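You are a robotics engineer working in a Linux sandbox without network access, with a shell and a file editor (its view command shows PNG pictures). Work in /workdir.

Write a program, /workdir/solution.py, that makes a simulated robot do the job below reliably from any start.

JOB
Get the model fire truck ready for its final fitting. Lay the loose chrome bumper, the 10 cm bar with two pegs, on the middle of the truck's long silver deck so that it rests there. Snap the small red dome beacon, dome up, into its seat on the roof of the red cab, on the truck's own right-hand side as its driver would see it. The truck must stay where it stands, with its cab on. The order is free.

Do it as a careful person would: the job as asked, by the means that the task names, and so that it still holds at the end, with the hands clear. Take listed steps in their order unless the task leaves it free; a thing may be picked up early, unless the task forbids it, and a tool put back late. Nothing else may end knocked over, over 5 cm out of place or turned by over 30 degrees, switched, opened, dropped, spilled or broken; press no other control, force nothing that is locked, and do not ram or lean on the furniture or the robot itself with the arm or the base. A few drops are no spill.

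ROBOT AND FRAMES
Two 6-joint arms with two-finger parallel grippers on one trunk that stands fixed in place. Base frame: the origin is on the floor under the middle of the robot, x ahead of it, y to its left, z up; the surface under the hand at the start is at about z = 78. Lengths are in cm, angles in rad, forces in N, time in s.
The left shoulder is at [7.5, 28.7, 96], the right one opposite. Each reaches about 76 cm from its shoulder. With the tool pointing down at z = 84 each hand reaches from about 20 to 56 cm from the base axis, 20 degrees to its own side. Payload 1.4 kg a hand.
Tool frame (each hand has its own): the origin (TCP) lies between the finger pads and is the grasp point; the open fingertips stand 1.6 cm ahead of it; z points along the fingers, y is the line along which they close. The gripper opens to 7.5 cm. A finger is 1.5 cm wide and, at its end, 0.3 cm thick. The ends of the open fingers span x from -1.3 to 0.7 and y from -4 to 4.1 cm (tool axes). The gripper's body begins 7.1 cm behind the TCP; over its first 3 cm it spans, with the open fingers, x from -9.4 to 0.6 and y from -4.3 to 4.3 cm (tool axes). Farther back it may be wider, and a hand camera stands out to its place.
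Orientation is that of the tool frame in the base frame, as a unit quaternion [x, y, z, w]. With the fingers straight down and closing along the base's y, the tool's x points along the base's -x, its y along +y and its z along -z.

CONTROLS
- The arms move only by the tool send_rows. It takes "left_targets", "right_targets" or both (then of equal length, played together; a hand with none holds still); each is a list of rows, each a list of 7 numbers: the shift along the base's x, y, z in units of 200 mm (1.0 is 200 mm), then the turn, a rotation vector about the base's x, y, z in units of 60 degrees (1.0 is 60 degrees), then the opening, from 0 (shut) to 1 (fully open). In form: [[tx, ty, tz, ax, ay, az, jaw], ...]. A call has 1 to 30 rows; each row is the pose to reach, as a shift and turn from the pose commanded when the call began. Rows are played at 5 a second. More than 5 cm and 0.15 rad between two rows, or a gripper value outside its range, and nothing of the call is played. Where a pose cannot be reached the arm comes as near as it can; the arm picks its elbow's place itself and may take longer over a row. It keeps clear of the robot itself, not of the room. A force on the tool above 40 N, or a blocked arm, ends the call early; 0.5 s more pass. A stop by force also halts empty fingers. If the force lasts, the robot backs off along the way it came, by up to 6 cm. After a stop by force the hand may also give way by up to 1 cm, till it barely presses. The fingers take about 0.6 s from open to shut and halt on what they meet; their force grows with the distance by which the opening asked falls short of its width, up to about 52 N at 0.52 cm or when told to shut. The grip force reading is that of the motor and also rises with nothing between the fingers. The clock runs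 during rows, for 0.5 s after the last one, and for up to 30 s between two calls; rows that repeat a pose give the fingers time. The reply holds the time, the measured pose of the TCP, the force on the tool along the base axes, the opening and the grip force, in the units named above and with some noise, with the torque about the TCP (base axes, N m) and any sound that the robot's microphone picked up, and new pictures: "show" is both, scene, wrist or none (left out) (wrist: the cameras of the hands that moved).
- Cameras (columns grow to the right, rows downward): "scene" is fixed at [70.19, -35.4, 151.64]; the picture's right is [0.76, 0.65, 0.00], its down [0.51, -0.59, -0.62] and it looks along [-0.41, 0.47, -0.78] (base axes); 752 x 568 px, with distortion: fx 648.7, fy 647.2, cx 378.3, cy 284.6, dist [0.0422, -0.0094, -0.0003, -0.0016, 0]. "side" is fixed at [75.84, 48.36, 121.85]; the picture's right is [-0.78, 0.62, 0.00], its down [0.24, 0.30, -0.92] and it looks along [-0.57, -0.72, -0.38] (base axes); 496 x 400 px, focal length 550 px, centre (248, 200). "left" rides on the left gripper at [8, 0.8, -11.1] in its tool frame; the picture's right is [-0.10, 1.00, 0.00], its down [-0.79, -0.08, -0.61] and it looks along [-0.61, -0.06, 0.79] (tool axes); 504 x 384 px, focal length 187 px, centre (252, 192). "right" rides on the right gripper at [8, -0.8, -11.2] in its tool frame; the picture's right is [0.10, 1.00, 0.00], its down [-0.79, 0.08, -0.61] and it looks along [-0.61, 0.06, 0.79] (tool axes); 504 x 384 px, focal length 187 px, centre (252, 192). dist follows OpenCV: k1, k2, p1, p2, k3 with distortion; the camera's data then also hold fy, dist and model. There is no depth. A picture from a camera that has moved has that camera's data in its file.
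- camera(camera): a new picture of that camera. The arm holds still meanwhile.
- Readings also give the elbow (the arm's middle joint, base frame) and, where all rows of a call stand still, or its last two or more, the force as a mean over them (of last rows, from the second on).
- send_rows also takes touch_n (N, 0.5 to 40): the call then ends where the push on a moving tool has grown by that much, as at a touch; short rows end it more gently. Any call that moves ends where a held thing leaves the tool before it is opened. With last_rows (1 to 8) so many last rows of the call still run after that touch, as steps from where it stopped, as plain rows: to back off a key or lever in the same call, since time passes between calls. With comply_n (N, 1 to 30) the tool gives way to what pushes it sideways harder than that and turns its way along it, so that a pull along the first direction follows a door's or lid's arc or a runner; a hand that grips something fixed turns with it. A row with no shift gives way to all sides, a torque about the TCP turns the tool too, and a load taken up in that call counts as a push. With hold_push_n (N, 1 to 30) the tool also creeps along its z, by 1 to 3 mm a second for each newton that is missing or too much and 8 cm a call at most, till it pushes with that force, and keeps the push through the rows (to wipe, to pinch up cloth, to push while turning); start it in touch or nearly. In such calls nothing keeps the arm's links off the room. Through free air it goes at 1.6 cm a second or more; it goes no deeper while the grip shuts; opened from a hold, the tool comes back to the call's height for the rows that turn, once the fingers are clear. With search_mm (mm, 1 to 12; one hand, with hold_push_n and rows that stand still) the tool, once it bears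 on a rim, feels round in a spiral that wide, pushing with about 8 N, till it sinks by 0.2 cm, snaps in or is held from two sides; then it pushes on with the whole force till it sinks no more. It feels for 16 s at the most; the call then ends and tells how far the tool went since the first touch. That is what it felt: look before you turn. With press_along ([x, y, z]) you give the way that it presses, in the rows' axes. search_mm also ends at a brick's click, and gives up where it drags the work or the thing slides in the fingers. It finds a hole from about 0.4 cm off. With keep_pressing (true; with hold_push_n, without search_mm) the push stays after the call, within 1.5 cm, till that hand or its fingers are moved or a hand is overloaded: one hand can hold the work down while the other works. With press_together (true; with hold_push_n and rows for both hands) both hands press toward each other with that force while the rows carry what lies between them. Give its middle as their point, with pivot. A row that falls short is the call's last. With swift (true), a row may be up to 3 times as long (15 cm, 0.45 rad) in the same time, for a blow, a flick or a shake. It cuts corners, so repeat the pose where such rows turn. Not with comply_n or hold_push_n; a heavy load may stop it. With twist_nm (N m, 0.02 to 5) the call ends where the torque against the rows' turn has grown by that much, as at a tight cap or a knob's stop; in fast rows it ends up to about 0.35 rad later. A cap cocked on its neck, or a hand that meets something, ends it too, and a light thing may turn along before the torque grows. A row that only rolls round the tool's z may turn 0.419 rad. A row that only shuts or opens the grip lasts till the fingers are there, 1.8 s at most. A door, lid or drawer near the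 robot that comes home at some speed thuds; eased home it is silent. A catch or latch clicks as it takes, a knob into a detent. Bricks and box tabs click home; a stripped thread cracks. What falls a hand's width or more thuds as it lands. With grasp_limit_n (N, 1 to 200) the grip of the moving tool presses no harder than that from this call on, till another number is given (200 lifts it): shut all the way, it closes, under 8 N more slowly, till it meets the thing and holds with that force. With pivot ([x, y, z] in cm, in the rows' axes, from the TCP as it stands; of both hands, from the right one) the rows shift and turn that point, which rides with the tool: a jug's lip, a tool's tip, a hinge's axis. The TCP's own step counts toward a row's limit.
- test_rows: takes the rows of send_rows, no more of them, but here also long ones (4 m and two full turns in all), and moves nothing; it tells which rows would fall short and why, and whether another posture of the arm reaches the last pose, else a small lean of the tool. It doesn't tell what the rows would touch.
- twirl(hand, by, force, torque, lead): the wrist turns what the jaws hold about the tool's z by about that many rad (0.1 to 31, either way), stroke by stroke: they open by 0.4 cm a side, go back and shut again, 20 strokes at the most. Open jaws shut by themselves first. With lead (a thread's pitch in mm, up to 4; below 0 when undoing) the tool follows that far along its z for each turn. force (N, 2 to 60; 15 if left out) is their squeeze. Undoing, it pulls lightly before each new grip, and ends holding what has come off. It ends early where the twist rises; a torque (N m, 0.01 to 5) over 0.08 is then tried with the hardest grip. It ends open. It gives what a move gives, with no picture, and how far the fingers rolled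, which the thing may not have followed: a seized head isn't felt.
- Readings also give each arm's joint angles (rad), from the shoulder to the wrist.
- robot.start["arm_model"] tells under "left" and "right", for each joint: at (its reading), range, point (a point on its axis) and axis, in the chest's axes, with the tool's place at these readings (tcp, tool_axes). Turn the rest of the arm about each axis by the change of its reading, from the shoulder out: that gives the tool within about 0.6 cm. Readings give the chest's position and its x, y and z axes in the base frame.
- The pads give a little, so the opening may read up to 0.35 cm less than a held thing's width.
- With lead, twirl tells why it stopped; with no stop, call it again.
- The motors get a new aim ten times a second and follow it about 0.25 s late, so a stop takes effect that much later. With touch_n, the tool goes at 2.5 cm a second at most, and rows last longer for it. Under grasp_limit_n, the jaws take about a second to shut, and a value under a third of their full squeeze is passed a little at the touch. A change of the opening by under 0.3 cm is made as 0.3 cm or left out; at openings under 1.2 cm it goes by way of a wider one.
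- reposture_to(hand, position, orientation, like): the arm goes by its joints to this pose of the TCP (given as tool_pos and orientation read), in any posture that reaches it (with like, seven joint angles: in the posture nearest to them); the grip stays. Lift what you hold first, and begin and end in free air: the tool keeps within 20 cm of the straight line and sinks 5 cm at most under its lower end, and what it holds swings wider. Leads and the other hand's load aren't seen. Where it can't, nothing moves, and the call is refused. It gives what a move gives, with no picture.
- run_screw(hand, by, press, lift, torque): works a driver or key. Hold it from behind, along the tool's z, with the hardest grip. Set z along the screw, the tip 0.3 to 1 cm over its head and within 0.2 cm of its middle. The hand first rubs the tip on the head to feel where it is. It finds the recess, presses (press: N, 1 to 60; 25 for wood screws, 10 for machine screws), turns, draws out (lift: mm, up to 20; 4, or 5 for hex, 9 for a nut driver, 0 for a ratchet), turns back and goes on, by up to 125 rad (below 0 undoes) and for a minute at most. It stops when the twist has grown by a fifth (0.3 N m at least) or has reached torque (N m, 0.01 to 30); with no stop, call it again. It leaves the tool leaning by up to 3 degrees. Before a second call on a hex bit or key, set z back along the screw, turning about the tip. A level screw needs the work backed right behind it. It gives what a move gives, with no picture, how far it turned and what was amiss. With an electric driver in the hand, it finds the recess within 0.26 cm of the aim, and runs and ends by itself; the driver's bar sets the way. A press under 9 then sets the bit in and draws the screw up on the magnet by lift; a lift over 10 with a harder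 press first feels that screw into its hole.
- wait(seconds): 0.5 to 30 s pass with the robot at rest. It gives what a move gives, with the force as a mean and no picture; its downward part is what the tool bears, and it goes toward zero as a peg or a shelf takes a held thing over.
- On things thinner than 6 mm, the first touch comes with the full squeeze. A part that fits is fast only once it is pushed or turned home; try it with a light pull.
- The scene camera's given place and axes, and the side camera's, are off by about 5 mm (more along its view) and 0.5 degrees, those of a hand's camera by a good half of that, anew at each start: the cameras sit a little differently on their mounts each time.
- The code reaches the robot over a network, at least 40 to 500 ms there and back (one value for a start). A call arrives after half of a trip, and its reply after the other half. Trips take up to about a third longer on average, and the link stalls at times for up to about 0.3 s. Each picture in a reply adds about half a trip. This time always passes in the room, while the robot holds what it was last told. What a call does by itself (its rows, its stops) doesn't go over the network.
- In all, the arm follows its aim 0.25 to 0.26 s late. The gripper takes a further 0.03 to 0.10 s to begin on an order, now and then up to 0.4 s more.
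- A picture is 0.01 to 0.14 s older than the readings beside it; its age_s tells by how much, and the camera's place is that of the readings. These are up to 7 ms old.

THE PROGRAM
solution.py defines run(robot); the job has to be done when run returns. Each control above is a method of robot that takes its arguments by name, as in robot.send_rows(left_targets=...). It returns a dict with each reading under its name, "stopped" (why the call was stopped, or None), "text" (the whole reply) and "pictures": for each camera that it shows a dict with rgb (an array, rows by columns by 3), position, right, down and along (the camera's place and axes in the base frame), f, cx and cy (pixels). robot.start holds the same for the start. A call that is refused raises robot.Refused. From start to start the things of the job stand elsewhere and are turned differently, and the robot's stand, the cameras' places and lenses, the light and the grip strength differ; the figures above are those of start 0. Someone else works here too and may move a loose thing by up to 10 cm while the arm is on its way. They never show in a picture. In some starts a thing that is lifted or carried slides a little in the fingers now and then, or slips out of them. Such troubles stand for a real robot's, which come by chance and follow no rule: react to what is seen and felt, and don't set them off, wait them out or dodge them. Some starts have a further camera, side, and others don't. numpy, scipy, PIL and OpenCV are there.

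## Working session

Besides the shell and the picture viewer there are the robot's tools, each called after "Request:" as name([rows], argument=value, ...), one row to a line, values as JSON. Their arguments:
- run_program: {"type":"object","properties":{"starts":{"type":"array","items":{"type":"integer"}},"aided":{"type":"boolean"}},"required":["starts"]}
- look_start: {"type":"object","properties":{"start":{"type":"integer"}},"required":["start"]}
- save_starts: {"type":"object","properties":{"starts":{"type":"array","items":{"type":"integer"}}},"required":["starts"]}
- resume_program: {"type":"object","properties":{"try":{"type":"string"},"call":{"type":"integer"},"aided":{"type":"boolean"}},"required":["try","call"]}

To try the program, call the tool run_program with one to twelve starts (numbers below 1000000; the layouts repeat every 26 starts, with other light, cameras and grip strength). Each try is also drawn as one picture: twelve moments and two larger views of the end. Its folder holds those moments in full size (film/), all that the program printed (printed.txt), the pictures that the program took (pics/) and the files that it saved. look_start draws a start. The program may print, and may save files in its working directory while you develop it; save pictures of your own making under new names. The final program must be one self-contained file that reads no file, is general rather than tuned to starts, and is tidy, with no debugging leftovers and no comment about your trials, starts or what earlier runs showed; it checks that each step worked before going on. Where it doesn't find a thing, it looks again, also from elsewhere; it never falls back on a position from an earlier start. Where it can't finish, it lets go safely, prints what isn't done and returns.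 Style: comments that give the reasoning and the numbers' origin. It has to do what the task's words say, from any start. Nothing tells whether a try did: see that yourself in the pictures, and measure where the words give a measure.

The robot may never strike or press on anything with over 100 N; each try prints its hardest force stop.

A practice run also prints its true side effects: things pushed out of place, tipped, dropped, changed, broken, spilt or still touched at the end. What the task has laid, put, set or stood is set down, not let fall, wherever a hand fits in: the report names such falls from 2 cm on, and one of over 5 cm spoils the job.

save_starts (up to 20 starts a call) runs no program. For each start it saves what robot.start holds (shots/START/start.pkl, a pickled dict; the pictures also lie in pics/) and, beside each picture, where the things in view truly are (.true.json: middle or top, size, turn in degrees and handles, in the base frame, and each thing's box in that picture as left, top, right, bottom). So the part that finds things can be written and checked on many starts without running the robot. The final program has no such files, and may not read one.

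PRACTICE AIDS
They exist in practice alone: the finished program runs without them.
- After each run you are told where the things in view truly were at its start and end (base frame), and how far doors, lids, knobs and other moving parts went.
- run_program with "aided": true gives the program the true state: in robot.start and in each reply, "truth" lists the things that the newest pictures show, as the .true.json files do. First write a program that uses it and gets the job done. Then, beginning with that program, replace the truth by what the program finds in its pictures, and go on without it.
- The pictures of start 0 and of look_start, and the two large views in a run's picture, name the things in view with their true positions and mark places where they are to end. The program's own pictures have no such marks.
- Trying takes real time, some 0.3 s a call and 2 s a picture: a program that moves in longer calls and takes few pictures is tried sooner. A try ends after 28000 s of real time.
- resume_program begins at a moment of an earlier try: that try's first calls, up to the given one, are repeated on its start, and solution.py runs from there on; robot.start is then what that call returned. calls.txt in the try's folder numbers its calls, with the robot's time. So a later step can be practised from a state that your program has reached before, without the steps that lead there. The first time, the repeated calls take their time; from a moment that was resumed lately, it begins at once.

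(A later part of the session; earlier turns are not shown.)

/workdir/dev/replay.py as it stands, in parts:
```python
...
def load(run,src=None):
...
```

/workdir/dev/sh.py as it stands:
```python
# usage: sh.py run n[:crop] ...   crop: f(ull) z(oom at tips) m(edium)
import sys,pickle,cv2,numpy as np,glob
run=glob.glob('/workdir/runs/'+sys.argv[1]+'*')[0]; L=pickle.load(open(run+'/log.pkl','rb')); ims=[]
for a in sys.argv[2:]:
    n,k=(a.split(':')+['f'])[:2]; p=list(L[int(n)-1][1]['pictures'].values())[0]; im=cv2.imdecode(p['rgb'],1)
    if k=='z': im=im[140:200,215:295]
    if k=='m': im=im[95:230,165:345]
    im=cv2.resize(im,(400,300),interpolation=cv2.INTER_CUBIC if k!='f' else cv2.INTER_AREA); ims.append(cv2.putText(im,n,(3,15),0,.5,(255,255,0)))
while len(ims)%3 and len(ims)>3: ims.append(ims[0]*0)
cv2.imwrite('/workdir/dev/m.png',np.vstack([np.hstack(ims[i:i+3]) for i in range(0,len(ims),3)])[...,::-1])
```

```bash
cd /workdir/dev; sed 's/<[lr] dp[^R]*dR\[[^]]*\]//; s/  */ /g; s/\[ /[/g; s/ \]/]/g' ../runs/065_start110/notes.txt | cut -c1-170 | tail -24 | head -6; python3 - <<'E'
import pickle
L=pickle.load(open('/workdir/runs/065_start110/log.pkl','rb'))
for i in range(268,277):
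    c,s=L[i-1]; t={x['name']:x for x in s.get('truth',[])}
    print(i,c,s['time_s'],s['right_tool_pos'],s['right_joint angles'],s['right_wrist_force'],[(t[k]['centre'],t[k]['yaw']) for k in ('chrome bumper','truck cab') if k in t] if c=='camera' else '')
E
python3 sh.py 065_start110 271 273 275
```

```text
#266 TROUBLE seat_beacon the beacon is not where it was be[8. -6.6 78.5] t103 y-110> bu[13.6 -36.4 79.3] t2 y-3 
#269 sight bumper 0.66 [12.8 -36.4 78.] ([12.84 -36.37 78.] -0.05) bu[13.6 -36.4 79.3] t2 y-3
#271 lookout be[8. -6.6 78.5] t103 y-110> True 
#271 sight bumper 0.61 [12.84 -36.37 78.] ([12.86 -36.4 78.] -0.05) bu[13.6 -36.4 79.3] t2 y-3
#271 plan right (10.00 (-90 (-0.15 0 0) 2.80 0) 0 0 4) 
#273 sight bumper 0.72 [8.32 -27.57 77.2] ([8.36 -27.57 77.44] 5.07) bu[9.1 -28.9 79.2] t0 y-69
268 send_rows 490.5 [22.92, -38.98, 100.01] [-0.48, -0.143, 0.0, 1.878, 1.4, 1.571, -0.04] [-0.4, -0.6, -0.1] 
269 camera 490.5 [22.92, -38.98, 100.01] [-0.48, -0.143, 0.0, 1.878, 1.4, 1.571, -0.04] [-0.4, -0.6, -0.1] [([58.6, -26.6, 79.3], -3.0), ([45.0, 9.8, 83.8], -90.0)]
270 send_rows 500.3 [47.88, -11.86, 93.81] [0.393, 0.805, 0.0, 0.85, 1.332, 1.625, 0.38] [-7.1, -3.3, -1.9] 
271 camera 500.3 [47.88, -11.86, 93.81] [0.393, 0.805, 0.0, 0.85, 1.332, 1.625, 0.38] [-7.1, -3.3, -1.9] [([58.6, -26.6, 79.3], -3.0), ([45.0, 9.8, 83.8], -90.0)]
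272 send_rows 506.6 [57.73, -26.63, 85.71] [-0.01, 1.011, 0.0, 0.812, 1.23, 1.599, 1.553] [-2.2, -0.4, -0.8] 
273 camera 506.6 [57.73, -26.63, 85.71] [-0.01, 1.011, 0.0, 0.812, 1.23, 1.599, 1.553] [-2.2, -0.4, -0.8] [([54.1, -19.1, 79.2], -69.0), ([45.0, 9.8, 83.8], -90.0)]
274 send_rows 514.7 [53.11, -17.76, 85.83] [0.271, 1.122, 0.0, 0.581, 1.347, 1.576, -0.155] [-14.7, -4.5, -2.1] 
275 camera 514.7 [53.11, -17.76, 85.83] [0.271, 1.122, 0.0, 0.581, 1.347, 1.576, -0.155] [-14.7, -4.5, -2.1] [([54.1, -19.1, 79.2], -69.0), ([45.0, 9.8, 83.8], -90.0)]
276 send_rows 518.4 [54.48, -17.6, 80.4] [0.267, 1.248, 0.0, 0.55, 1.255, 1.578, -0.161] [-3.5, -0.5, -1.0] 
```

View /workdir/dev/m.png

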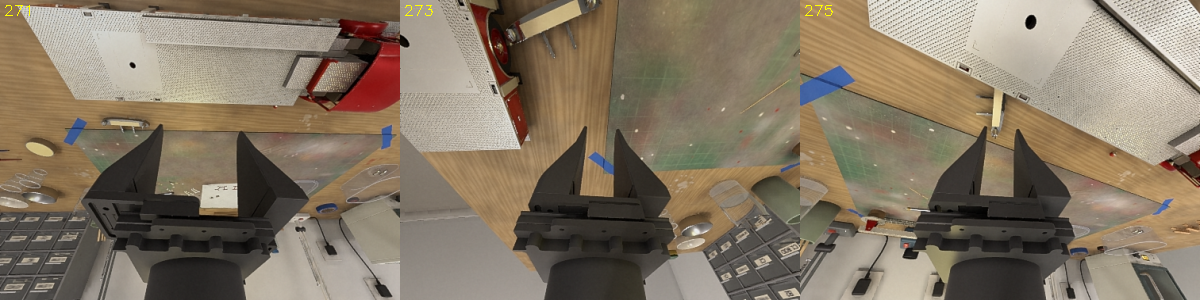

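```bash
cd /workdir/dev; ls; wc -l src/*; cat mk.sh; cat src/a_head.py
```

```text
__pycache__
_x.py
a.txt
b.txt
b1.py
b10.py
b11.py
b2.py
b3.py
b4.py
b5.py
b6.py
b7.py
b8.py
b9.py
bv_052_start17.pkl
bv_052_start7.pkl
bviews.pkl
cams2_005_start0_left.pkl
cams2_015_start5_left.pkl
cams2_030_start5_left.pkl
cams2_032_start9_left.pkl
cams2_032_start9_right.pkl
cams_004_start0.pkl
cams_005_start0.pkl
core.py
core_old.py
crop.py
d1.py
e1.py
e10.py
e11.py
e12.py
e13.py
e14.py
e15.py
e16.py
e2.py
e3.py
e4.py
e5.py
e6.py
e7.py
e8.py
e9.py
f1.py
f2.py
ft.pkl
g1.py
geo.py
hs.pkl
j1.py
j2.py
j3.py
j4.py
k1.py
k2.py
k3.py
kin.py
lg.py
lg2.py
list.py
look.pkl
m.png
m1.png
m2.png
mk.sh
mont.py
mviews
o0.png
o1.png
o1.py
o2.png
o2.py
o3.py
o4.py
o5.py
o6.py
o7.py
o8.py
ortho.pkl
ortho2.pkl
p1.py
poses.py
r1.py
r2.py
r3.py
r4.py
r5.py
r6.py
r7.py
rep.sh
rep2.sh
replay.py
roof.pkl
rs.sh
sh.py
sh2.py
src
src_034
src_042
src_052
src_061
t1.py
t10.py
t11.py
t2.py
t3.py
t4.py
t5.py
t6.py
t7.py
t8.py
t9.py
x1.py
x2.py
x3.py
x4.py
x5.py
x6.py
x7.py
x8.py
x9.py
xlib.py
y1.py
y2.py
y3.py
y3b.py
y4.py
y5.py
y6.py
y7.py
zoom.py
   74 src/a_head.py
  234 src/b_vis.py
   96 src/c_find.py
  298 src/d_arm.py
  522 src/e_job.py
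   49 src/z_dev.py
 1273 total
#!/bin/sh
cd /workdir/dev/src; cat a_head.py b_vis.py c_find.py d_arm.py e_job.py z_dev.py $1 > /workdir/solution.py
"""Lay the chrome bumper on the fire truck's deck and snap the beacon into the cab's roof.

The arms' readings are off by millimetres and degrees, so the hand cameras measure each hand
against the truck itself. All places are in cm in the truck's frame: the origin on the floor
under the cab's middle, y the way the truck drives, x to its driver's right, z up.
"""
import collections
import copy
import itertools
import re

import cv2
import numpy as np
from scipy.spatial.transform import Rotation

UP = np.array([0.0, 0.0, 1.0])
TABLE = 78.0

# The truck's measures, taken from pictures of the model.
DECK_Z, DECK_HALF, DECK_REAR, DECK_FRONT, DECK_PLATE = 83.8, 4.83, -39.2, -7.35, 0.2
LEDGE_X, LEDGE_Z, LEDGE_REAR = -4.57, 84.7, -27.6  # a step along the deck's left side
DECK_MIDDLE = np.array([0.2, -18.6, DECK_Z])       # of the free stretch beside that step
SEAT = np.array([2.40, 0.56, 87.32])               # the front boss on the roof's right side
SEAT_SLOPE = np.array([0.24, 0.0, 1.0])            # the normal of the roof there
# The roof is a convex cap: rings of (height, half width, y where the round front begins, front).
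ROOF_RINGS, ROOF_REAR = ((86.5, 3.89, 1.9, 3.92), (87.15, 3.28, 1.7, 3.4), (87.5, 1.5, 0.5, 1.8)), -4.45
TRUCK_BOXES = np.array([
    [[-4.0, -4.5, TABLE], [4.0, 4.2, 87.5]],       # cab
    [[-5.0, -7.4, TABLE], [5.0, 5.6, 84.0]],       # bonnet and mudguards
    [[-5.0, -40.4, TABLE], [5.0, -7.3, DECK_Z]],   # body
    [[-4.6, -27.7, TABLE], [-2.4, -7.3, LEDGE_Z]],  # step
    [[-2.1, -10.5, TABLE], [2.1, -7.0, 86.5]]])    # boom rest

# The bumper in its own frame: the origin under the bar's middle, x the way the pegs point.
BAR_HEIGHT, BAR_WIDTH, BAR_HALF = 0.95, 1.55, 4.8
STRIP_HALF = np.array([0.54, 2.85])                # the cream strip on top of the bar
PEG_Y, PEG_Z, PEG_END = 1.2, 0.4, 2.75

# The beacon: a red dome on a chrome rim with a peg below; heights above the peg's end.
DOME_WIDTH, DOME_Z = 0.75, 0.8

# A finger's outline as its hand's camera sees it: (tool x, thickness outward from the pad, tool z).
FINGER = np.array([[-2.78, 0, -1.5], [-0.46, 0, 1.6], [0.59, 0, 1.6], [0.59, 0.29, 1.6],
                   [0.66, 0.74, -1.16], [0.66, 1.3, -2.5]])
FULL_OPEN = 7.5


class Trouble(Exception):
    """A step did not work; the text says which."""


def turn(vector):
    return Rotation.from_rotvec(vector).as_matrix()


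def square(axes):
    """The nearest exact rotation; rounding errors would otherwise grow from fit to fit."""
    return Rotation.from_matrix(axes).as_matrix()


def turn_between(start, end):
    return Rotation.from_matrix(end @ start.T).as_rotvec()


def attitude(yaw, pitch=0.0, roll=0.0):
    """Tool axes from degrees. All zero: fingers down, closing along y, the camera on the -x side.
    Pitch leans the fingers away from the camera, roll leans them along their closing line."""
    return Rotation.from_euler("ZYX", [yaw, -pitch, roll], degrees=True).as_matrix() @ np.diag([-1, 1, -1])


def length(vectors):
    return np.linalg.norm(vectors, axis=-1)
```

```bash
cd /workdir/dev; cat src/d_arm.py
```

```text
# ---------------------------------------------------------------- the arms

# How far (rad) each joint trails its aim before friction lets it move, from the shoulder out.
DEAD_BAND = np.array([3, 13, 6, 5, 3, 6]) * 1e-3
STIFFNESS = np.array([80, 80, 80, 10, 10, 10])  # N m for each rad that a joint trails its aim
STRAIGHT_ELBOW = 0.3  # rad: the arm is stretched at 0.24, and near that the hand can't be steered
TIP_Z, TIP_X = 1.6, (-0.46, 0.59)  # the fingers' end edge in the tool's frame


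class Link:
    """The robot, with the newest of each reading."""

    def __init__(self, robot):
        self.robot, self.state = robot, dict(robot.start)
        self.snapped = False  # whether a snap was heard, and no pop since

    def call(self, control, **arguments):
        try:
            reply = getattr(self.robot, control)(**arguments)
        except self.robot.Refused as refusal:
            raise Trouble(f"the robot refused a move: {refusal}") from None
        self.state.update(reply)
        for sound in re.findall("snap|pop", str(reply.get("heard"))):
            self.snapped = sound == "snap"
        return reply

    def view(self, camera):
        return View(self.call("camera", camera=camera)["pictures"][camera])


class Arm:
    """One arm's kinematics and moves, by its readings and in the base frame. Moves are planned for
    the joints, since that is where the friction is."""

    def __init__(self, link, side):
        self.link, self.side = link, side
        model = link.state["arm_model"][side]
        chest = square(np.transpose(link.state["chest axes"]))
        origin = np.array(link.state["chest position"])
        self.used = length(model["axis"]) > 0.5  # six of the seven listed joints exist
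        self.rest = np.array(model["at"])[self.used]
        self.low, self.high = np.array(model["range"])[self.used].T
        self.low[2] = STRAIGHT_ELBOW
        self.points = np.array(model["point"])[self.used] @ chest.T + origin
        self.axes = np.array(model["axis"])[self.used] @ chest.T
        self.axes /= length(self.axes)[:, None]
        self.rest_tcp = chest @ model["tcp"] + origin
        self.rest_axes = square(chest @ np.transpose(model["tool_axes"]))
        self.aim = self.joints()  # what was last commanded, less the sag: rows count from it
        self.opening = FULL_OPEN

    def read(self, name):
        return np.array(self.link.state[f"{self.side}_{name}"])

    def joints(self):
        return self.read("joint angles")[self.used]

    def reading(self):
        return self.read("tool_pos"), Rotation.from_quat(self.read("orientation")).as_matrix()

    def forward(self, q, jacobian=False):
        steps = turn(self.axes * (q - self.rest)[:, None])
        R, t = np.eye(3), np.zeros(3)
        points, axes = np.empty((6, 3)), np.empty((6, 3))
        for j in range(6):
            points[j], axes[j] = R @ self.points[j] + t, R @ self.axes[j]
            R = R @ steps[j]
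            t = points[j] - R @ self.points[j]
        p, R = R @ self.rest_tcp + t, R @ self.rest_axes
        if jacobian:  # a radian counts as 20 cm, the length of the hand
            return p, R, np.vstack([np.cross(axes, p - points).T, 20 * axes.T])
        return p, R

    def inverse(self, p, R, margin):
        """The joints for a pose, keeping the margin (rad) from their limits, or None."""
        bearing, rest_bearing = (np.arctan2(*(to - self.points[0])[1::-1]) for to in (p, self.rest_tcp))
        swivel = (np.arctan2(-R[0, 1], R[1, 1]) - bearing + np.pi) % (2 * np.pi) - np.pi
        if abs(swivel) > self.high[5] + 0.4:
            return None
        first, last = np.sign(self.axes[[0, 5]] @ UP)  # the two arms are mirror images
        q = np.array([self.rest[0] + first * (bearing - rest_bearing), 1.0, 1.0, 1.0, np.pi / 2, last * swivel])
        before = np.inf
        for count in range(30):
            q = np.clip(q, self.low + margin, self.high - margin)
            p_now, R_now, J = self.forward(q, True)
            error = np.r_[p - p_now, 20 * turn_between(R_now, R)]
            if length(error) < 0.005:
                return q
            if length(error) > 0.97 * before and count > 4:
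                break
            before = length(error)
            step = np.linalg.solve(J.T @ J + 0.02 * np.eye(6), J.T @ error)
            q = q + step / max(1, np.abs(step).max() / 0.5)
        return None

    def shifted(self, q, shift):
        """Joints that shift the hand; its attitude is kept as far as the joints allow."""
        steps = int(np.ceil(length(shift) / 1.0))
        for _ in range(steps):
            J = self.forward(q, True)[2] * np.array([1, 1, 1, 0.1, 0.1, 0.1])[:, None]
            wanted = np.r_[np.divide(shift, steps), 0, 0, 0]
            q = np.clip(q + np.linalg.solve(J.T @ J + 0.5 * np.eye(6), J.T @ wanted), self.low, self.high)
        return q

    def strain(self, force):
        """What to add to the aims so that the fingertips, where they stand, push with that force (N).
        Merely aiming lower would push along the fingers, as the wrist is so much softer than the rest."""
        _, R, J = self.forward(self.joints(), True)
        torque = J[:3].T @ force + J[3:].T @ np.cross(TIP_Z * R[:, 2], force) / 20
        return torque / 100 / STIFFNESS

    def send(self, aims, openings=None, **options):
        """Play joint aims as rows."""
        openings = np.broadcast_to(self.opening if openings is None else openings, len(aims))
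        self.opening = openings[-1]
        for first in range(0, len(aims), 30):
            p0, R0 = self.forward(self.aim)
            rows = [[*((p - p0) / 20), *(turn_between(R0, R) / (np.pi / 3)), opening / FULL_OPEN]
                    for (p, R), opening in zip(map(self.forward, aims[first:first + 30]), openings[first:])]
            reply = self.link.call("send_rows", **{f"{self.side}_targets": np.array(rows).tolist()}, **options)
            self.aim = aims[first + len(rows) - 1]
            if reply["stopped"] or "out of reach" in reply["text"]:
                self.aim = self.joints()
                raise Trouble(f"the {self.side} arm was stopped: {reply['stopped'] or 'out of reach'}")

    def set_opening(self, opening, rows=2, **options):
        self.send([self.aim] * rows, opening, **options)

    def between(self, corners):
        """Joint waypoints through the corners, about 2 cm or 0.07 rad of the hand apart."""
        path = []
        for start, end in zip(corners, corners[1:]):
            J = self.forward((start + end) / 2, True)[2] @ (end - start)
            steps = int(np.ceil(max(length(J[:3]) / 2, length(J[3:]) / 20 / 0.07, np.abs(end - start).max() / 0.1)))
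            path += [start + (end - start) * (k + 1) / steps for k in range(steps)]
        return path

    def follow(self, path, openings=None):
        """Go along joint waypoints, each joint's aim leading by its dead band."""
        start = last = self.joints()
        lead, aims = self.aim - last, []
        for q in path + path[-1:]:
            moving = np.abs(q - last) > 4e-4
            lead = np.where(moving, np.sign(q - last) * DEAD_BAND, lead)
            last = np.where(moving, q, last)
            aims.append(last + lead)
        self.send(aims, openings)
        q = self.joints()  # a joint that has moved trails by its dead band; the rest is sag
        self.aim = q + np.where(np.abs(q - start) > 0.02, lead, np.clip(self.aim - q, -1.5 * DEAD_BAND, 1.5 * DEAD_BAND))

    def slide_in(self, aim, run_up=1.0, openings=None):
        """Come down onto an aim so that every joint is sliding, and always the same way round:
        friction then leaves the hand at the same place each time, within a millimetre. The wrist
        makes up for the sideways part; a run-up of 1 is about a centimetre high."""
        J = self.forward(aim, True)[2]
        way = np.array([3.5, 16, 10.5, 0, 0, 9]) * 1e-3 * run_up
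        way[3:5] = np.linalg.lstsq(J[:2, 3:5], -J[:2] @ way, rcond=None)[0]
        lead, rows = np.sign(way) * DEAD_BAND, round(3 * run_up)
        back = self.between([self.aim, aim - way - lead])
        aims = back + back[-1:] + [aim + lead - way * k / rows for k in range(rows, -1, -1)] + [aim + lead, aim]
        if openings:  # wide on the way, narrow once there
            self.send(aims + [aim], [openings[0]] * len(aims) + [openings[1]])
        else:
            self.send(aims)

    def press(self, aim, force):
        """Bear straight down with that force (N), aim being where the hand just touches."""
        goal = aim + self.strain(-force * UP)
        self.send(self.between([self.aim, goal]) + [goal])

    def rocked(self, q, lean, pivot):
        """Joints that turn the hand by a small rotation vector about a point of the tool's frame."""
        fixed = self.forward(q)[0] + self.forward(q)[1] @ pivot
        for _ in range(3):
            _, R, J = self.forward(q, True)
            q = q + np.linalg.solve(J, np.r_[np.cross(R @ pivot, lean), 20 * lean] / 3)
        p, R = self.forward(q)
        return self.shifted(q, fixed - p - R @ pivot)


class Hand(Arm):
    """An arm as its camera measures it against the truck, in the truck's frame."""

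    def __init__(self, link, side):
        super().__init__(link, side)
        self.frame, self.origin = np.eye(3), np.zeros(3)  # the truck's frame in the base frame
        self.twist, self.offset = np.eye(3), np.zeros(3)  # from the read pose to the true one
        self.mount = np.eye(3), np.zeros(3)               # from the camera's given seat to its true one
        self.own = None                                   # the newest picture, in the tool's frame
        self.load = None                                  # what it holds

    def true(self, p, R):
        return (p - self.origin) @ self.frame + self.offset, self.twist @ self.frame.T @ R

    def pose(self):
        return self.true(*self.reading())

    def solve(self, p, R, margin=0.02):
        return self.inverse(self.frame @ (p - self.offset) + self.origin, self.frame @ self.twist.T @ R, margin)

    def reach(self, p, R):
        q = self.solve(p, R, 0)
        if q is None:
            raise Trouble(f"the {self.side} hand can't reach far enough")
        return q

    def moved(self, q, shift):
        return self.shifted(q, self.frame @ shift)

    def bearing(self, p):
        """The direction (degrees) in which a place lies from the shoulder."""
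        x, y, _ = p - (self.points[0] - self.origin) @ self.frame
        return np.degrees(np.arctan2(y, x))

    def shape(self, opening):
        """Balls (tool x, y, z, radius) round the fingers, the body, the camera and the load."""
        balls = [(x, side * (opening / 2 + thick), z, 0) for side in (-1, 1)
                 for z, back, thick in ((TIP_Z, -0.5, 0.3), (-1.2, -2.6, 0.8), (-3, -4.2, 1.6), (-5, -6.5, 2.6))
                 for x in np.linspace(back, 0.6, 3)]
        balls += [(x, y, -7.1, 0) for x in np.linspace(-9.4, 0.6, 5) for y in (-4.3, 0, 4.3)]
        balls += [(3, 0, -13, 0.8), (6, 0, -13, 0.8), (8.6, 0.8 if self.side == "left" else -0.8, -11.9, 1.8)]
        return np.array(balls + (self.load.balls if self.load else []))

    def clearance(self, p, R, opening, table=True):
        balls = self.shape(opening)
        points = balls[:, :3] @ R.T + p
        outside = np.maximum(np.maximum(TRUCK_BOXES[:, None, 0] - points, points - TRUCK_BOXES[:, None, 1]), 0)
        gaps = length(outside).min(axis=0)
        if table:  # 1.5 cm more for the loose parts on it
            gaps = np.minimum(gaps, points[:, 2] - TABLE - 1.5)
        return (gaps - balls[:, 3]).min()

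    def travel(self, goal, opening=None):
        """Go to the joints of goal by the lowest way that keeps 2 cm off the truck and the table.
        Where the ends are nearer than that, the way must leave them steeply."""
        start = self.joints()
        widest = max(self.opening, opening or 0)
        ends = [self.true(*self.forward(q)) for q in (start, goal)]
        ends = [(p, self.clearance(p, R, widest)) for p, R in ends]
        for up, down in sorted(itertools.product((0, 3, 6, 9, 13), repeat=2), key=sum):
            path = self.between([start, self.moved(start, UP * up), self.moved(goal, UP * down), goal])
            if all(self.clearance(p, R, widest) > min(2.0, *(gap + 0.5 * length((p - end)[:2]) for end, gap in ends)) - 0.15
                   for p, R in (self.true(*self.forward(q)) for q in path)):
                return self.follow(path or [goal], opening)
        raise Trouble(f"the {self.side} hand has no free way")

    def rise(self, height):
        q = self.joints()
        self.follow([self.moved(q, UP * z) for z in np.linspace(0, height, 2 + int(height))[1:]])

    def parking(self):
        """Beside the robot, back from the table and clear of the other arm."""
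        side = 1 if self.side == "left" else -1
        return self.inverse(np.array([23, side * 39, 100]), attitude(side * 25), 0.02)

    def holds(self):
        """Empty fingers shut all the way; the thinnest grip, on the beacon, reads about 0.6 cm."""
        return self.opening == 0 and self.read("gripper_width") > 0.35

    def look(self):
        own = self.link.view(self.side).inside(*self.reading()[::-1]).carried(*self.mount)
        mask_gripper(own, self.read("gripper_width"))
        self.own = own
        return self.placed()

    def placed(self):
        """The newest picture in the truck's frame."""
        return self.own.carried(*self.pose()[::-1])

    def sight_fingers(self, afresh):
        """Correct the camera's seat by where the newest picture shows the fingers. Only wide open
        do they tell their distance; after that, just their middle is followed."""
        own, width = copy.copy(self.own), self.read("gripper_width")
        own.clear = np.ones_like(own.clear)
        slack, reaches = ([0.3, 0.3, 0.3, 0.003, 0.003, 0.003], (8, 6, 4, 3, 2, 2)) if afresh else ([0, 0.05, 0, 0, 0, 0], (2, 2))
        fitted, counts = fit_edges(own, lambda view: finger_outlines(view, width), own.place, np.array(slack), reaches)
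        if any(fits < 0.6 * seen for seen, fits in counts):
            return False
        axes = square(fitted.axes @ own.axes.T)
        self.mount = axes @ self.mount[0], axes @ (self.mount[1] - own.place) + fitted.place
        mask_gripper(fitted, width)
        self.own = fitted
        return True

    def sight_truck(self, afresh):
        """Correct the hand's pose by where the newest picture shows the truck, and give the picture
        with that pose. The readings' twist hardly changes, so only a fresh start takes it over."""
        p, R = self.pose()
        slack = np.array([1.2, 1.2, 0.7, 0.06, 0.06, 0.06] if afresh else [0.4, 0.4, 0.3, 0.015, 0.015, 0.015])
        fitted = align_with_truck(self.placed(), p, slack)
        if fitted is not None:
            axes = fitted.axes @ self.own.axes.T
            self.offset = self.offset + fitted.place - axes @ self.own.place - p
            if afresh:
                self.twist = square(axes @ R.T @ self.twist)
        return fitted
```

```bash
cd /workdir/dev; cat src/e_job.py | head -290
```

```text
# ---------------------------------------------------------------- the job

ROOF_MIDDLE = np.array([0.0, 0.0, 87.0])
TABLE_MIDDLE = np.array([8.0, -15.0, TABLE])  # of the part that the hands can reach
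HOLD_DOWN = np.array([0.5, -27.0, DECK_Z])  # just ahead of the rear axle, so that all wheels bear
HOVER = 4.5         # the height from which a hand has its last wide look, 2 cm over the bumper's lamps
BAR_HOVER = 6.5     # from here the fingers hide none of the bumper
TOUCH_GAP = 0.1     # the fingertips' outline stays this far above what they rest on
DOME_GRIP_Z = 0.6   # ... over the peg's end: midway between the rim (0.45) and the dome's round top (0.75)
DOME_STRADDLE = 2.8
TIP_MIDDLE = np.mean(TIP_X)
# The beacon enters only within some 4 degrees of upright, and may sit 12 crooked in the fingers.
# These leans of the hand, in a sunflower's pattern, leave no such crookedness unanswered.
LEANS = [np.radians(2.4) * np.sqrt(k) * turn(UP * 2.4 * k)[0] for k in range(28)]

# The ways to take the bumper: the hand's yaw from the pegs' direction (degrees), where in the bumper's
# frame the fingers go, and their opening as they come down. They go across the bar, between the pegs
# or at the strip's nearer end, or else round both pegs.
Grip = collections.namedtuple("Grip", "yaw at straddle cost")
GRIPS = [Grip(-90, (-0.15, 0, 0), 2.8, 0), Grip(90, (-0.15, 0, 0), 2.8, 0),
         Grip(-90, (-0.1, 2.4, 0), 2.8, 10), Grip(90, (-0.1, -2.4, 0), 2.8, 10),
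         Grip(0, (2.0, 0, 0), 3.9, 8), Grip(180, (2.0, 0, 0), 3.9, 8)]
# A part in a hand: its middle and balls round it in the tool's frame, the tool's axes for setting
# it down, and the joints with which it was taken.
Load = collections.namedtuple("Load", "middle balls axes taken")


def note(*words):
    pass


def lowest_tip(R, opening):
    """The height of the fingers' lowest corner over the TCP (below 0)."""
    return min(R[2] @ [x, side * opening / 2, TIP_Z] for x in TIP_X for side in (-1, 1))


def over(place, R, grip_x, height, opening):
    """The TCP's place that puts the point grip_x of the fingers' end edge straight above place,
    with their lowest corner at that height over it."""
    p = place - R @ [grip_x, 0, TIP_Z]
    return np.r_[p[:2], place[2] + height - lowest_tip(R, opening)]


def cheapest(choices, rate):
    """Of the choices, each a cost followed by the arguments of rate, the one that costs least
    once rate's cost is added; or None."""
    best = np.inf, None
    for cost, *choice in sorted(choices):
        if cost < best[0]:
            best = min(best, (cost + rate(*choice), *choice), key=lambda rated: rated[0])
    return best if best[0] < np.inf else None


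def standing_cost(hand, place, R, grip_x, opening, elbow):
    """What it costs to stand at place: coming near the truck, and bending the elbow less than
    the given angle (rad). A stretched arm jumps by millimetres whenever it is told anything."""
    p = over(place, R, grip_x, 0, opening)
    gap = min(hand.clearance(p + z * UP, R, opening, table=False) for z in (0, 2, HOVER))
    q = hand.solve(p, R, 0.06) if gap > 0.3 else None
    return np.inf if q is None else 30 * max(0, 1.6 - gap) + 100 * max(0, elbow - q[2])


def home_in(hand, aim, measure, tolerance, tries, openings=None):
    """Slide in again and again, correcting the aim, till the error that measure() gives (cm, in
    the truck's frame) passes tolerance(error). Gives the aim and whether it passed."""
    for count in range(tries):
        hand.slide_in(aim, openings=openings)
        error = measure()
        note("  home_in", error)
        if tolerance(error):
            return aim, True
        # Later errors are mostly chance, which should not be followed in full.
        aim = hand.moved(aim, error * (0.85 if count < 1 or length(error) > 0.6 else 0.5 if count < 4 else 0.3))
    return aim, False


def feel(hand, aim, level):
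    """From aim, go down till the fingers meet a surface near that level. The camera gives its
    height only to some millimetres, and a grip needs it to one.
    Gives the aim at which they just touch; the hand is left pressing with about 6 N."""
    def height():
        p, R = hand.pose()
        return p[2] + lowest_tip(R, hand.opening) - TOUCH_GAP - level

    start = height()
    for below in (0.9, 1.4, 1.9):
        hand.slide_in(hand.moved(aim, -(start + below) * UP), max(1, start + below))
        found = height()
        note("touch", hand, below, found)
        if found + below > 0.7:  # held up by more than friction could
            hand.offset = hand.offset - found * UP
            return hand.moved(aim, (found - start) * UP)
    raise Trouble("the fingers don't meet the surface")


def let_go(hand):
    """Open slowly and only as far as needed, and draw the fingers up."""
    width = hand.read("gripper_width")
    hand.send([hand.aim] * 5, np.linspace(width, width + 1.4, 5))
    hand.load = None
    hand.rise(4)


class Job:
    def __init__(self, robot):
        self.link = Link(robot)
        self.left, self.right = self.hands = [Hand(self.link, side) for side in ("left", "right")]
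        self.fixed = [name for name in ("scene", "side") if name in robot.start["pictures"]]
        self.first_views = [View(robot.start["pictures"][side]) for side in ("left", "right")]

    # -------- finding the way about

    def survey(self):
        """Fold both arms back, which frees the view, and find the truck."""
        for hand in self.hands:
            hand.follow(hand.between([hand.joints(), hand.parking()]), FULL_OPEN)
        # The fixed cameras' places are the better known; the hands' first pictures are the reserve.
        for view in itertools.chain((self.link.view(name) for name in reversed(self.fixed)), self.first_views):
            _, origin, yaw = find_truck(view)
            fitted = self.align_fixed(view.inside(turn(UP * yaw), origin))
            if fitted is not None:
                axes = view.axes @ fitted.axes.T
                frame = turn(UP * np.arctan2(axes[1, 0], axes[0, 0]))
                roof = view.on_level(fitted.project(ROOF_MIDDLE), ROOF_MIDDLE[2])
                for hand in self.hands:
                    hand.frame, hand.origin = frame, roof - ROOF_MIDDLE
                note("truck", hand.origin, np.degrees(np.arctan2(axes[1, 0], axes[0, 0])))
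                return
        raise Trouble("the truck is not to be seen")

    @staticmethod
    def align_fixed(view):
        # The truck may be some cm and degrees off, the camera's own tilt only about 0.5 degrees.
        return align_with_truck(view, ROOF_MIDDLE, np.array([1.5, 1.5, 0.4, 0.008, 0.008, 0.06]))

    def views(self):
        """New pictures in the truck's frame, one after the other: first of the fixed cameras, then
        of each hand from above the truck."""
        for name in self.fixed:
            view = self.link.view(name).inside(self.left.frame, self.left.origin)
            yield self.align_fixed(view) or view
        for hand, place in ((self.left, SEAT), (self.right, DECK_MIDDLE)):
            view = self.lookout(hand, place)
            hand.travel(hand.parking())
            yield view

    @staticmethod
    def lookout(hand, place):
        """Look down on the truck and on place from above, and take the hand's bearings anew."""
        # From over the cab slantwise back, or from over the deck's middle: both ends are in view.
        y, yaw = (0, -40) if place[1] > -8 or hand.side == "left" else (-22, 0)
        for x, z in ((3, 94), (0, 96), (-4, 94)):
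            p = np.array([x, y, z])
            choices = (hand.solve(p, attitude(yaw, pitch), 0.05) for pitch in range(5, 41, 5))
            q = next((q for q in choices if q is not None), None)
            if q is not None:
                hand.travel(q, FULL_OPEN)
                hand.look()
                if hand.sight_fingers(afresh=True):
                    view = hand.sight_truck(afresh=True)
                    note("lookout", hand, view is not None)
                    if view is not None:
                        return view
        raise Trouble(f"the {hand.side} hand's camera can't make out the truck")

    def withdraw(self):
        """Take both hands away from the truck, with what they hold."""
        for hand in self.hands:
            if hand.opening == 0 and (not hand.holds() or hand.load is None):
                let_go(hand)
            if np.abs(hand.joints() - hand.parking()).max() > 0.2:
                hand.rise(3)
                hand.travel(hand.parking())

    def put_back(self):
        """Set what a hand still holds down where it was taken."""
        for hand in self.hands:
            if hand.holds():
                above = hand.moved(hand.load.taken, 1.5 * UP)
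                hand.travel(hand.moved(above, 2 * UP))
                hand.slide_in(above)
                hand.slide_in(hand.load.taken)
                let_go(hand)

    def persist(self, step, tries):
        """Try a step till it works; gives whether it did."""
        for _ in range(tries):
            try:
                self.withdraw()
                step()
                return True
            except Trouble as trouble:
                print(f"{step.__name__}: {trouble}")
                note("TROUBLE", step.__name__, str(trouble), self.left, _truth("chrome bumper"))
        return False

    # -------- the bumper

    @staticmethod
    def sight_bumper(view, near, reach, doubt):
        """The bumper's place and yaw within reach of near, or None. The camera's height over the
        surface may be off by doubt (cm), which at a grazing angle changes the strip's size."""
        score, place, yaw = max((find_bumper(view, near, reach, near[2] + z) for z in {-doubt, 0, doubt, 2 * doubt}),
                                key=lambda found: found[0])
        found = measure_bumper(view, place, yaw, [0.5, 0.5, 0.05 + doubt / 2]) if score > 0.25 else None
        note("sight bumper", score, place, found)
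        return found

    def seek_bumper(self):
        for view in self.views():
            found = self.sight_bumper(view, TABLE_MIDDLE, 34, 0)
            if found:
                return found
        raise Trouble("the bumper is not to be seen")

    @staticmethod
    def plan_deck(hand, grip, pitch):
        """The hand's attitude that lays the bumper along the deck, or None."""
        for yaw in sorted((grip.yaw, grip.yaw - 180), key=lambda yaw: -np.cos(np.radians(yaw - hand.bearing(DECK_MIDDLE)))):
            if standing_cost(hand, DECK_MIDDLE + 0.8 * UP, attitude(yaw, pitch), TIP_MIDDLE, 1.5, 0) < np.inf:
                return attitude(yaw, pitch)
        return None

    def plan_bumper(self, hand, place, yaw):
        """The most upright way to take the bumper that also reaches the deck: (cost, grip, skew, pitch,
        roll). Skewed fingers turn it as they close; rolled ones lift a pad off it, which costs most."""
        def rate(grip, skew, pitch, roll):
            R = attitude(np.degrees(yaw) + grip.yaw + skew, pitch, roll)
            cost = standing_cost(hand, place + turn(UP * yaw) @ grip.at, R, TIP_MIDDLE, grip.straddle, 0.8)
            return cost if cost == np.inf or self.plan_deck(hand, grip, pitch) is not None else np.inf

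        return cheapest([(grip.cost + 1.5 * abs(skew) + abs(pitch) + 2.5 * abs(roll), grip, skew, pitch, roll)
                         for grip in GRIPS for skew in (-10, 0, 10) for pitch in range(-20, 41, 4)
                         for roll in (range(-12, 13, 4) if grip.yaw % 180 else [0])], rate)

    def take_bumper(self):
        place, yaw = self.seek_bumper()
        plans = [(plan[0] + 5 * (hand is self.left), hand) for hand in self.hands if (plan := self.plan_bumper(hand, place, yaw))]
        if not plans:
            raise Trouble("the bumper is out of reach")
        hand = min(plans, key=lambda plan: plan[0])[1]
        place, yaw = self.sight_bumper(self.lookout(hand, place), np.r_[place[:2], TABLE], 12, 0) or (place, yaw)
        place[2] = TABLE

        def goal(R, height):
            return over(place + turn(UP * yaw) @ grip.at, R, TIP_MIDDLE, height, grip.straddle)

        for _ in range(4):  # till it is found where it was expected
            plan = self.plan_bumper(hand, place, yaw)
            note("plan", hand.side, plan)
            if plan is None:
                raise Trouble("the bumper is out of reach")
            _, grip, skew, pitch, roll = plan
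            R = attitude(np.degrees(yaw) + grip.yaw + skew, pitch, roll)
            hand.travel(hand.moved(hand.reach(goal(R, 0), R), BAR_HOVER * UP), grip.straddle)
            found = self.sight_bumper(hand.look(), place, 12, 0.8)
            if found is None:
                raise Trouble("the bumper is not where it was")
            # The strip's size tells how far it is, and with that how high the hand really stands.
            (was, was_yaw), (place, yaw) = (place, yaw), found
            hand.offset[2] += TABLE - place[2]
            place[2] = TABLE
            if length(place - was) < 3 and np.cos(yaw - was_yaw) > np.cos(0.15):
                break

        def error(height):
            # Low down, the camera grazes the strip or the fingers hide it; the last place then holds.
            found = measure_bumper(hand.look(), place, yaw, [0.15, 0.15, 0.15])
            note("  track bumper", found)
            if found:
                place[:2] = found[0][:2]
            p, now = hand.pose()
            return goal(now, height) - p

        aim = hand.rocked(hand.joints(), UP * np.arcsin(np.sin(yaw - was_yaw)), np.zeros(3))
        aim = hand.moved(aim, goal(R, 1.9) - hand.pose()[0])
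        aim, _ = home_in(hand, aim, lambda: error(1.9), lambda e: length(e[:2]) < 0.2 and abs(e[2]) < 0.4, 8)
        # The fingers stay lightly on the table, which keeps them at the low bar's height.
        aim = hand.moved(feel(hand, aim, TABLE), -0.3 * UP)
        aim, _ = home_in(hand, aim, lambda: error(0) * [1, 1, 0], lambda e: length(e) < 0.3, 6)
        p, R = hand.pose()
        # Closing lines it up with the pads and centres it between them.
        axes = attitude(grip.yaw, pitch).T
        bar = R.T @ (place - p) * [1, 0, 1]
        hand.set_opening(0, 3)
        note("closed bumper", hand.read("gripper_width"), bar)
        if hand.holds():
            # The whole of it, pegs included, is to lie in the deck's middle.
            hand.load = Load(bar + axes[:, 0] * (PEG_END - BAR_WIDTH / 2) / 2, [(*(bar + axes @ [0, y, 1]), 1) for y in (-4, 0, 4)],
                             self.plan_deck(hand, grip, pitch), aim)
```

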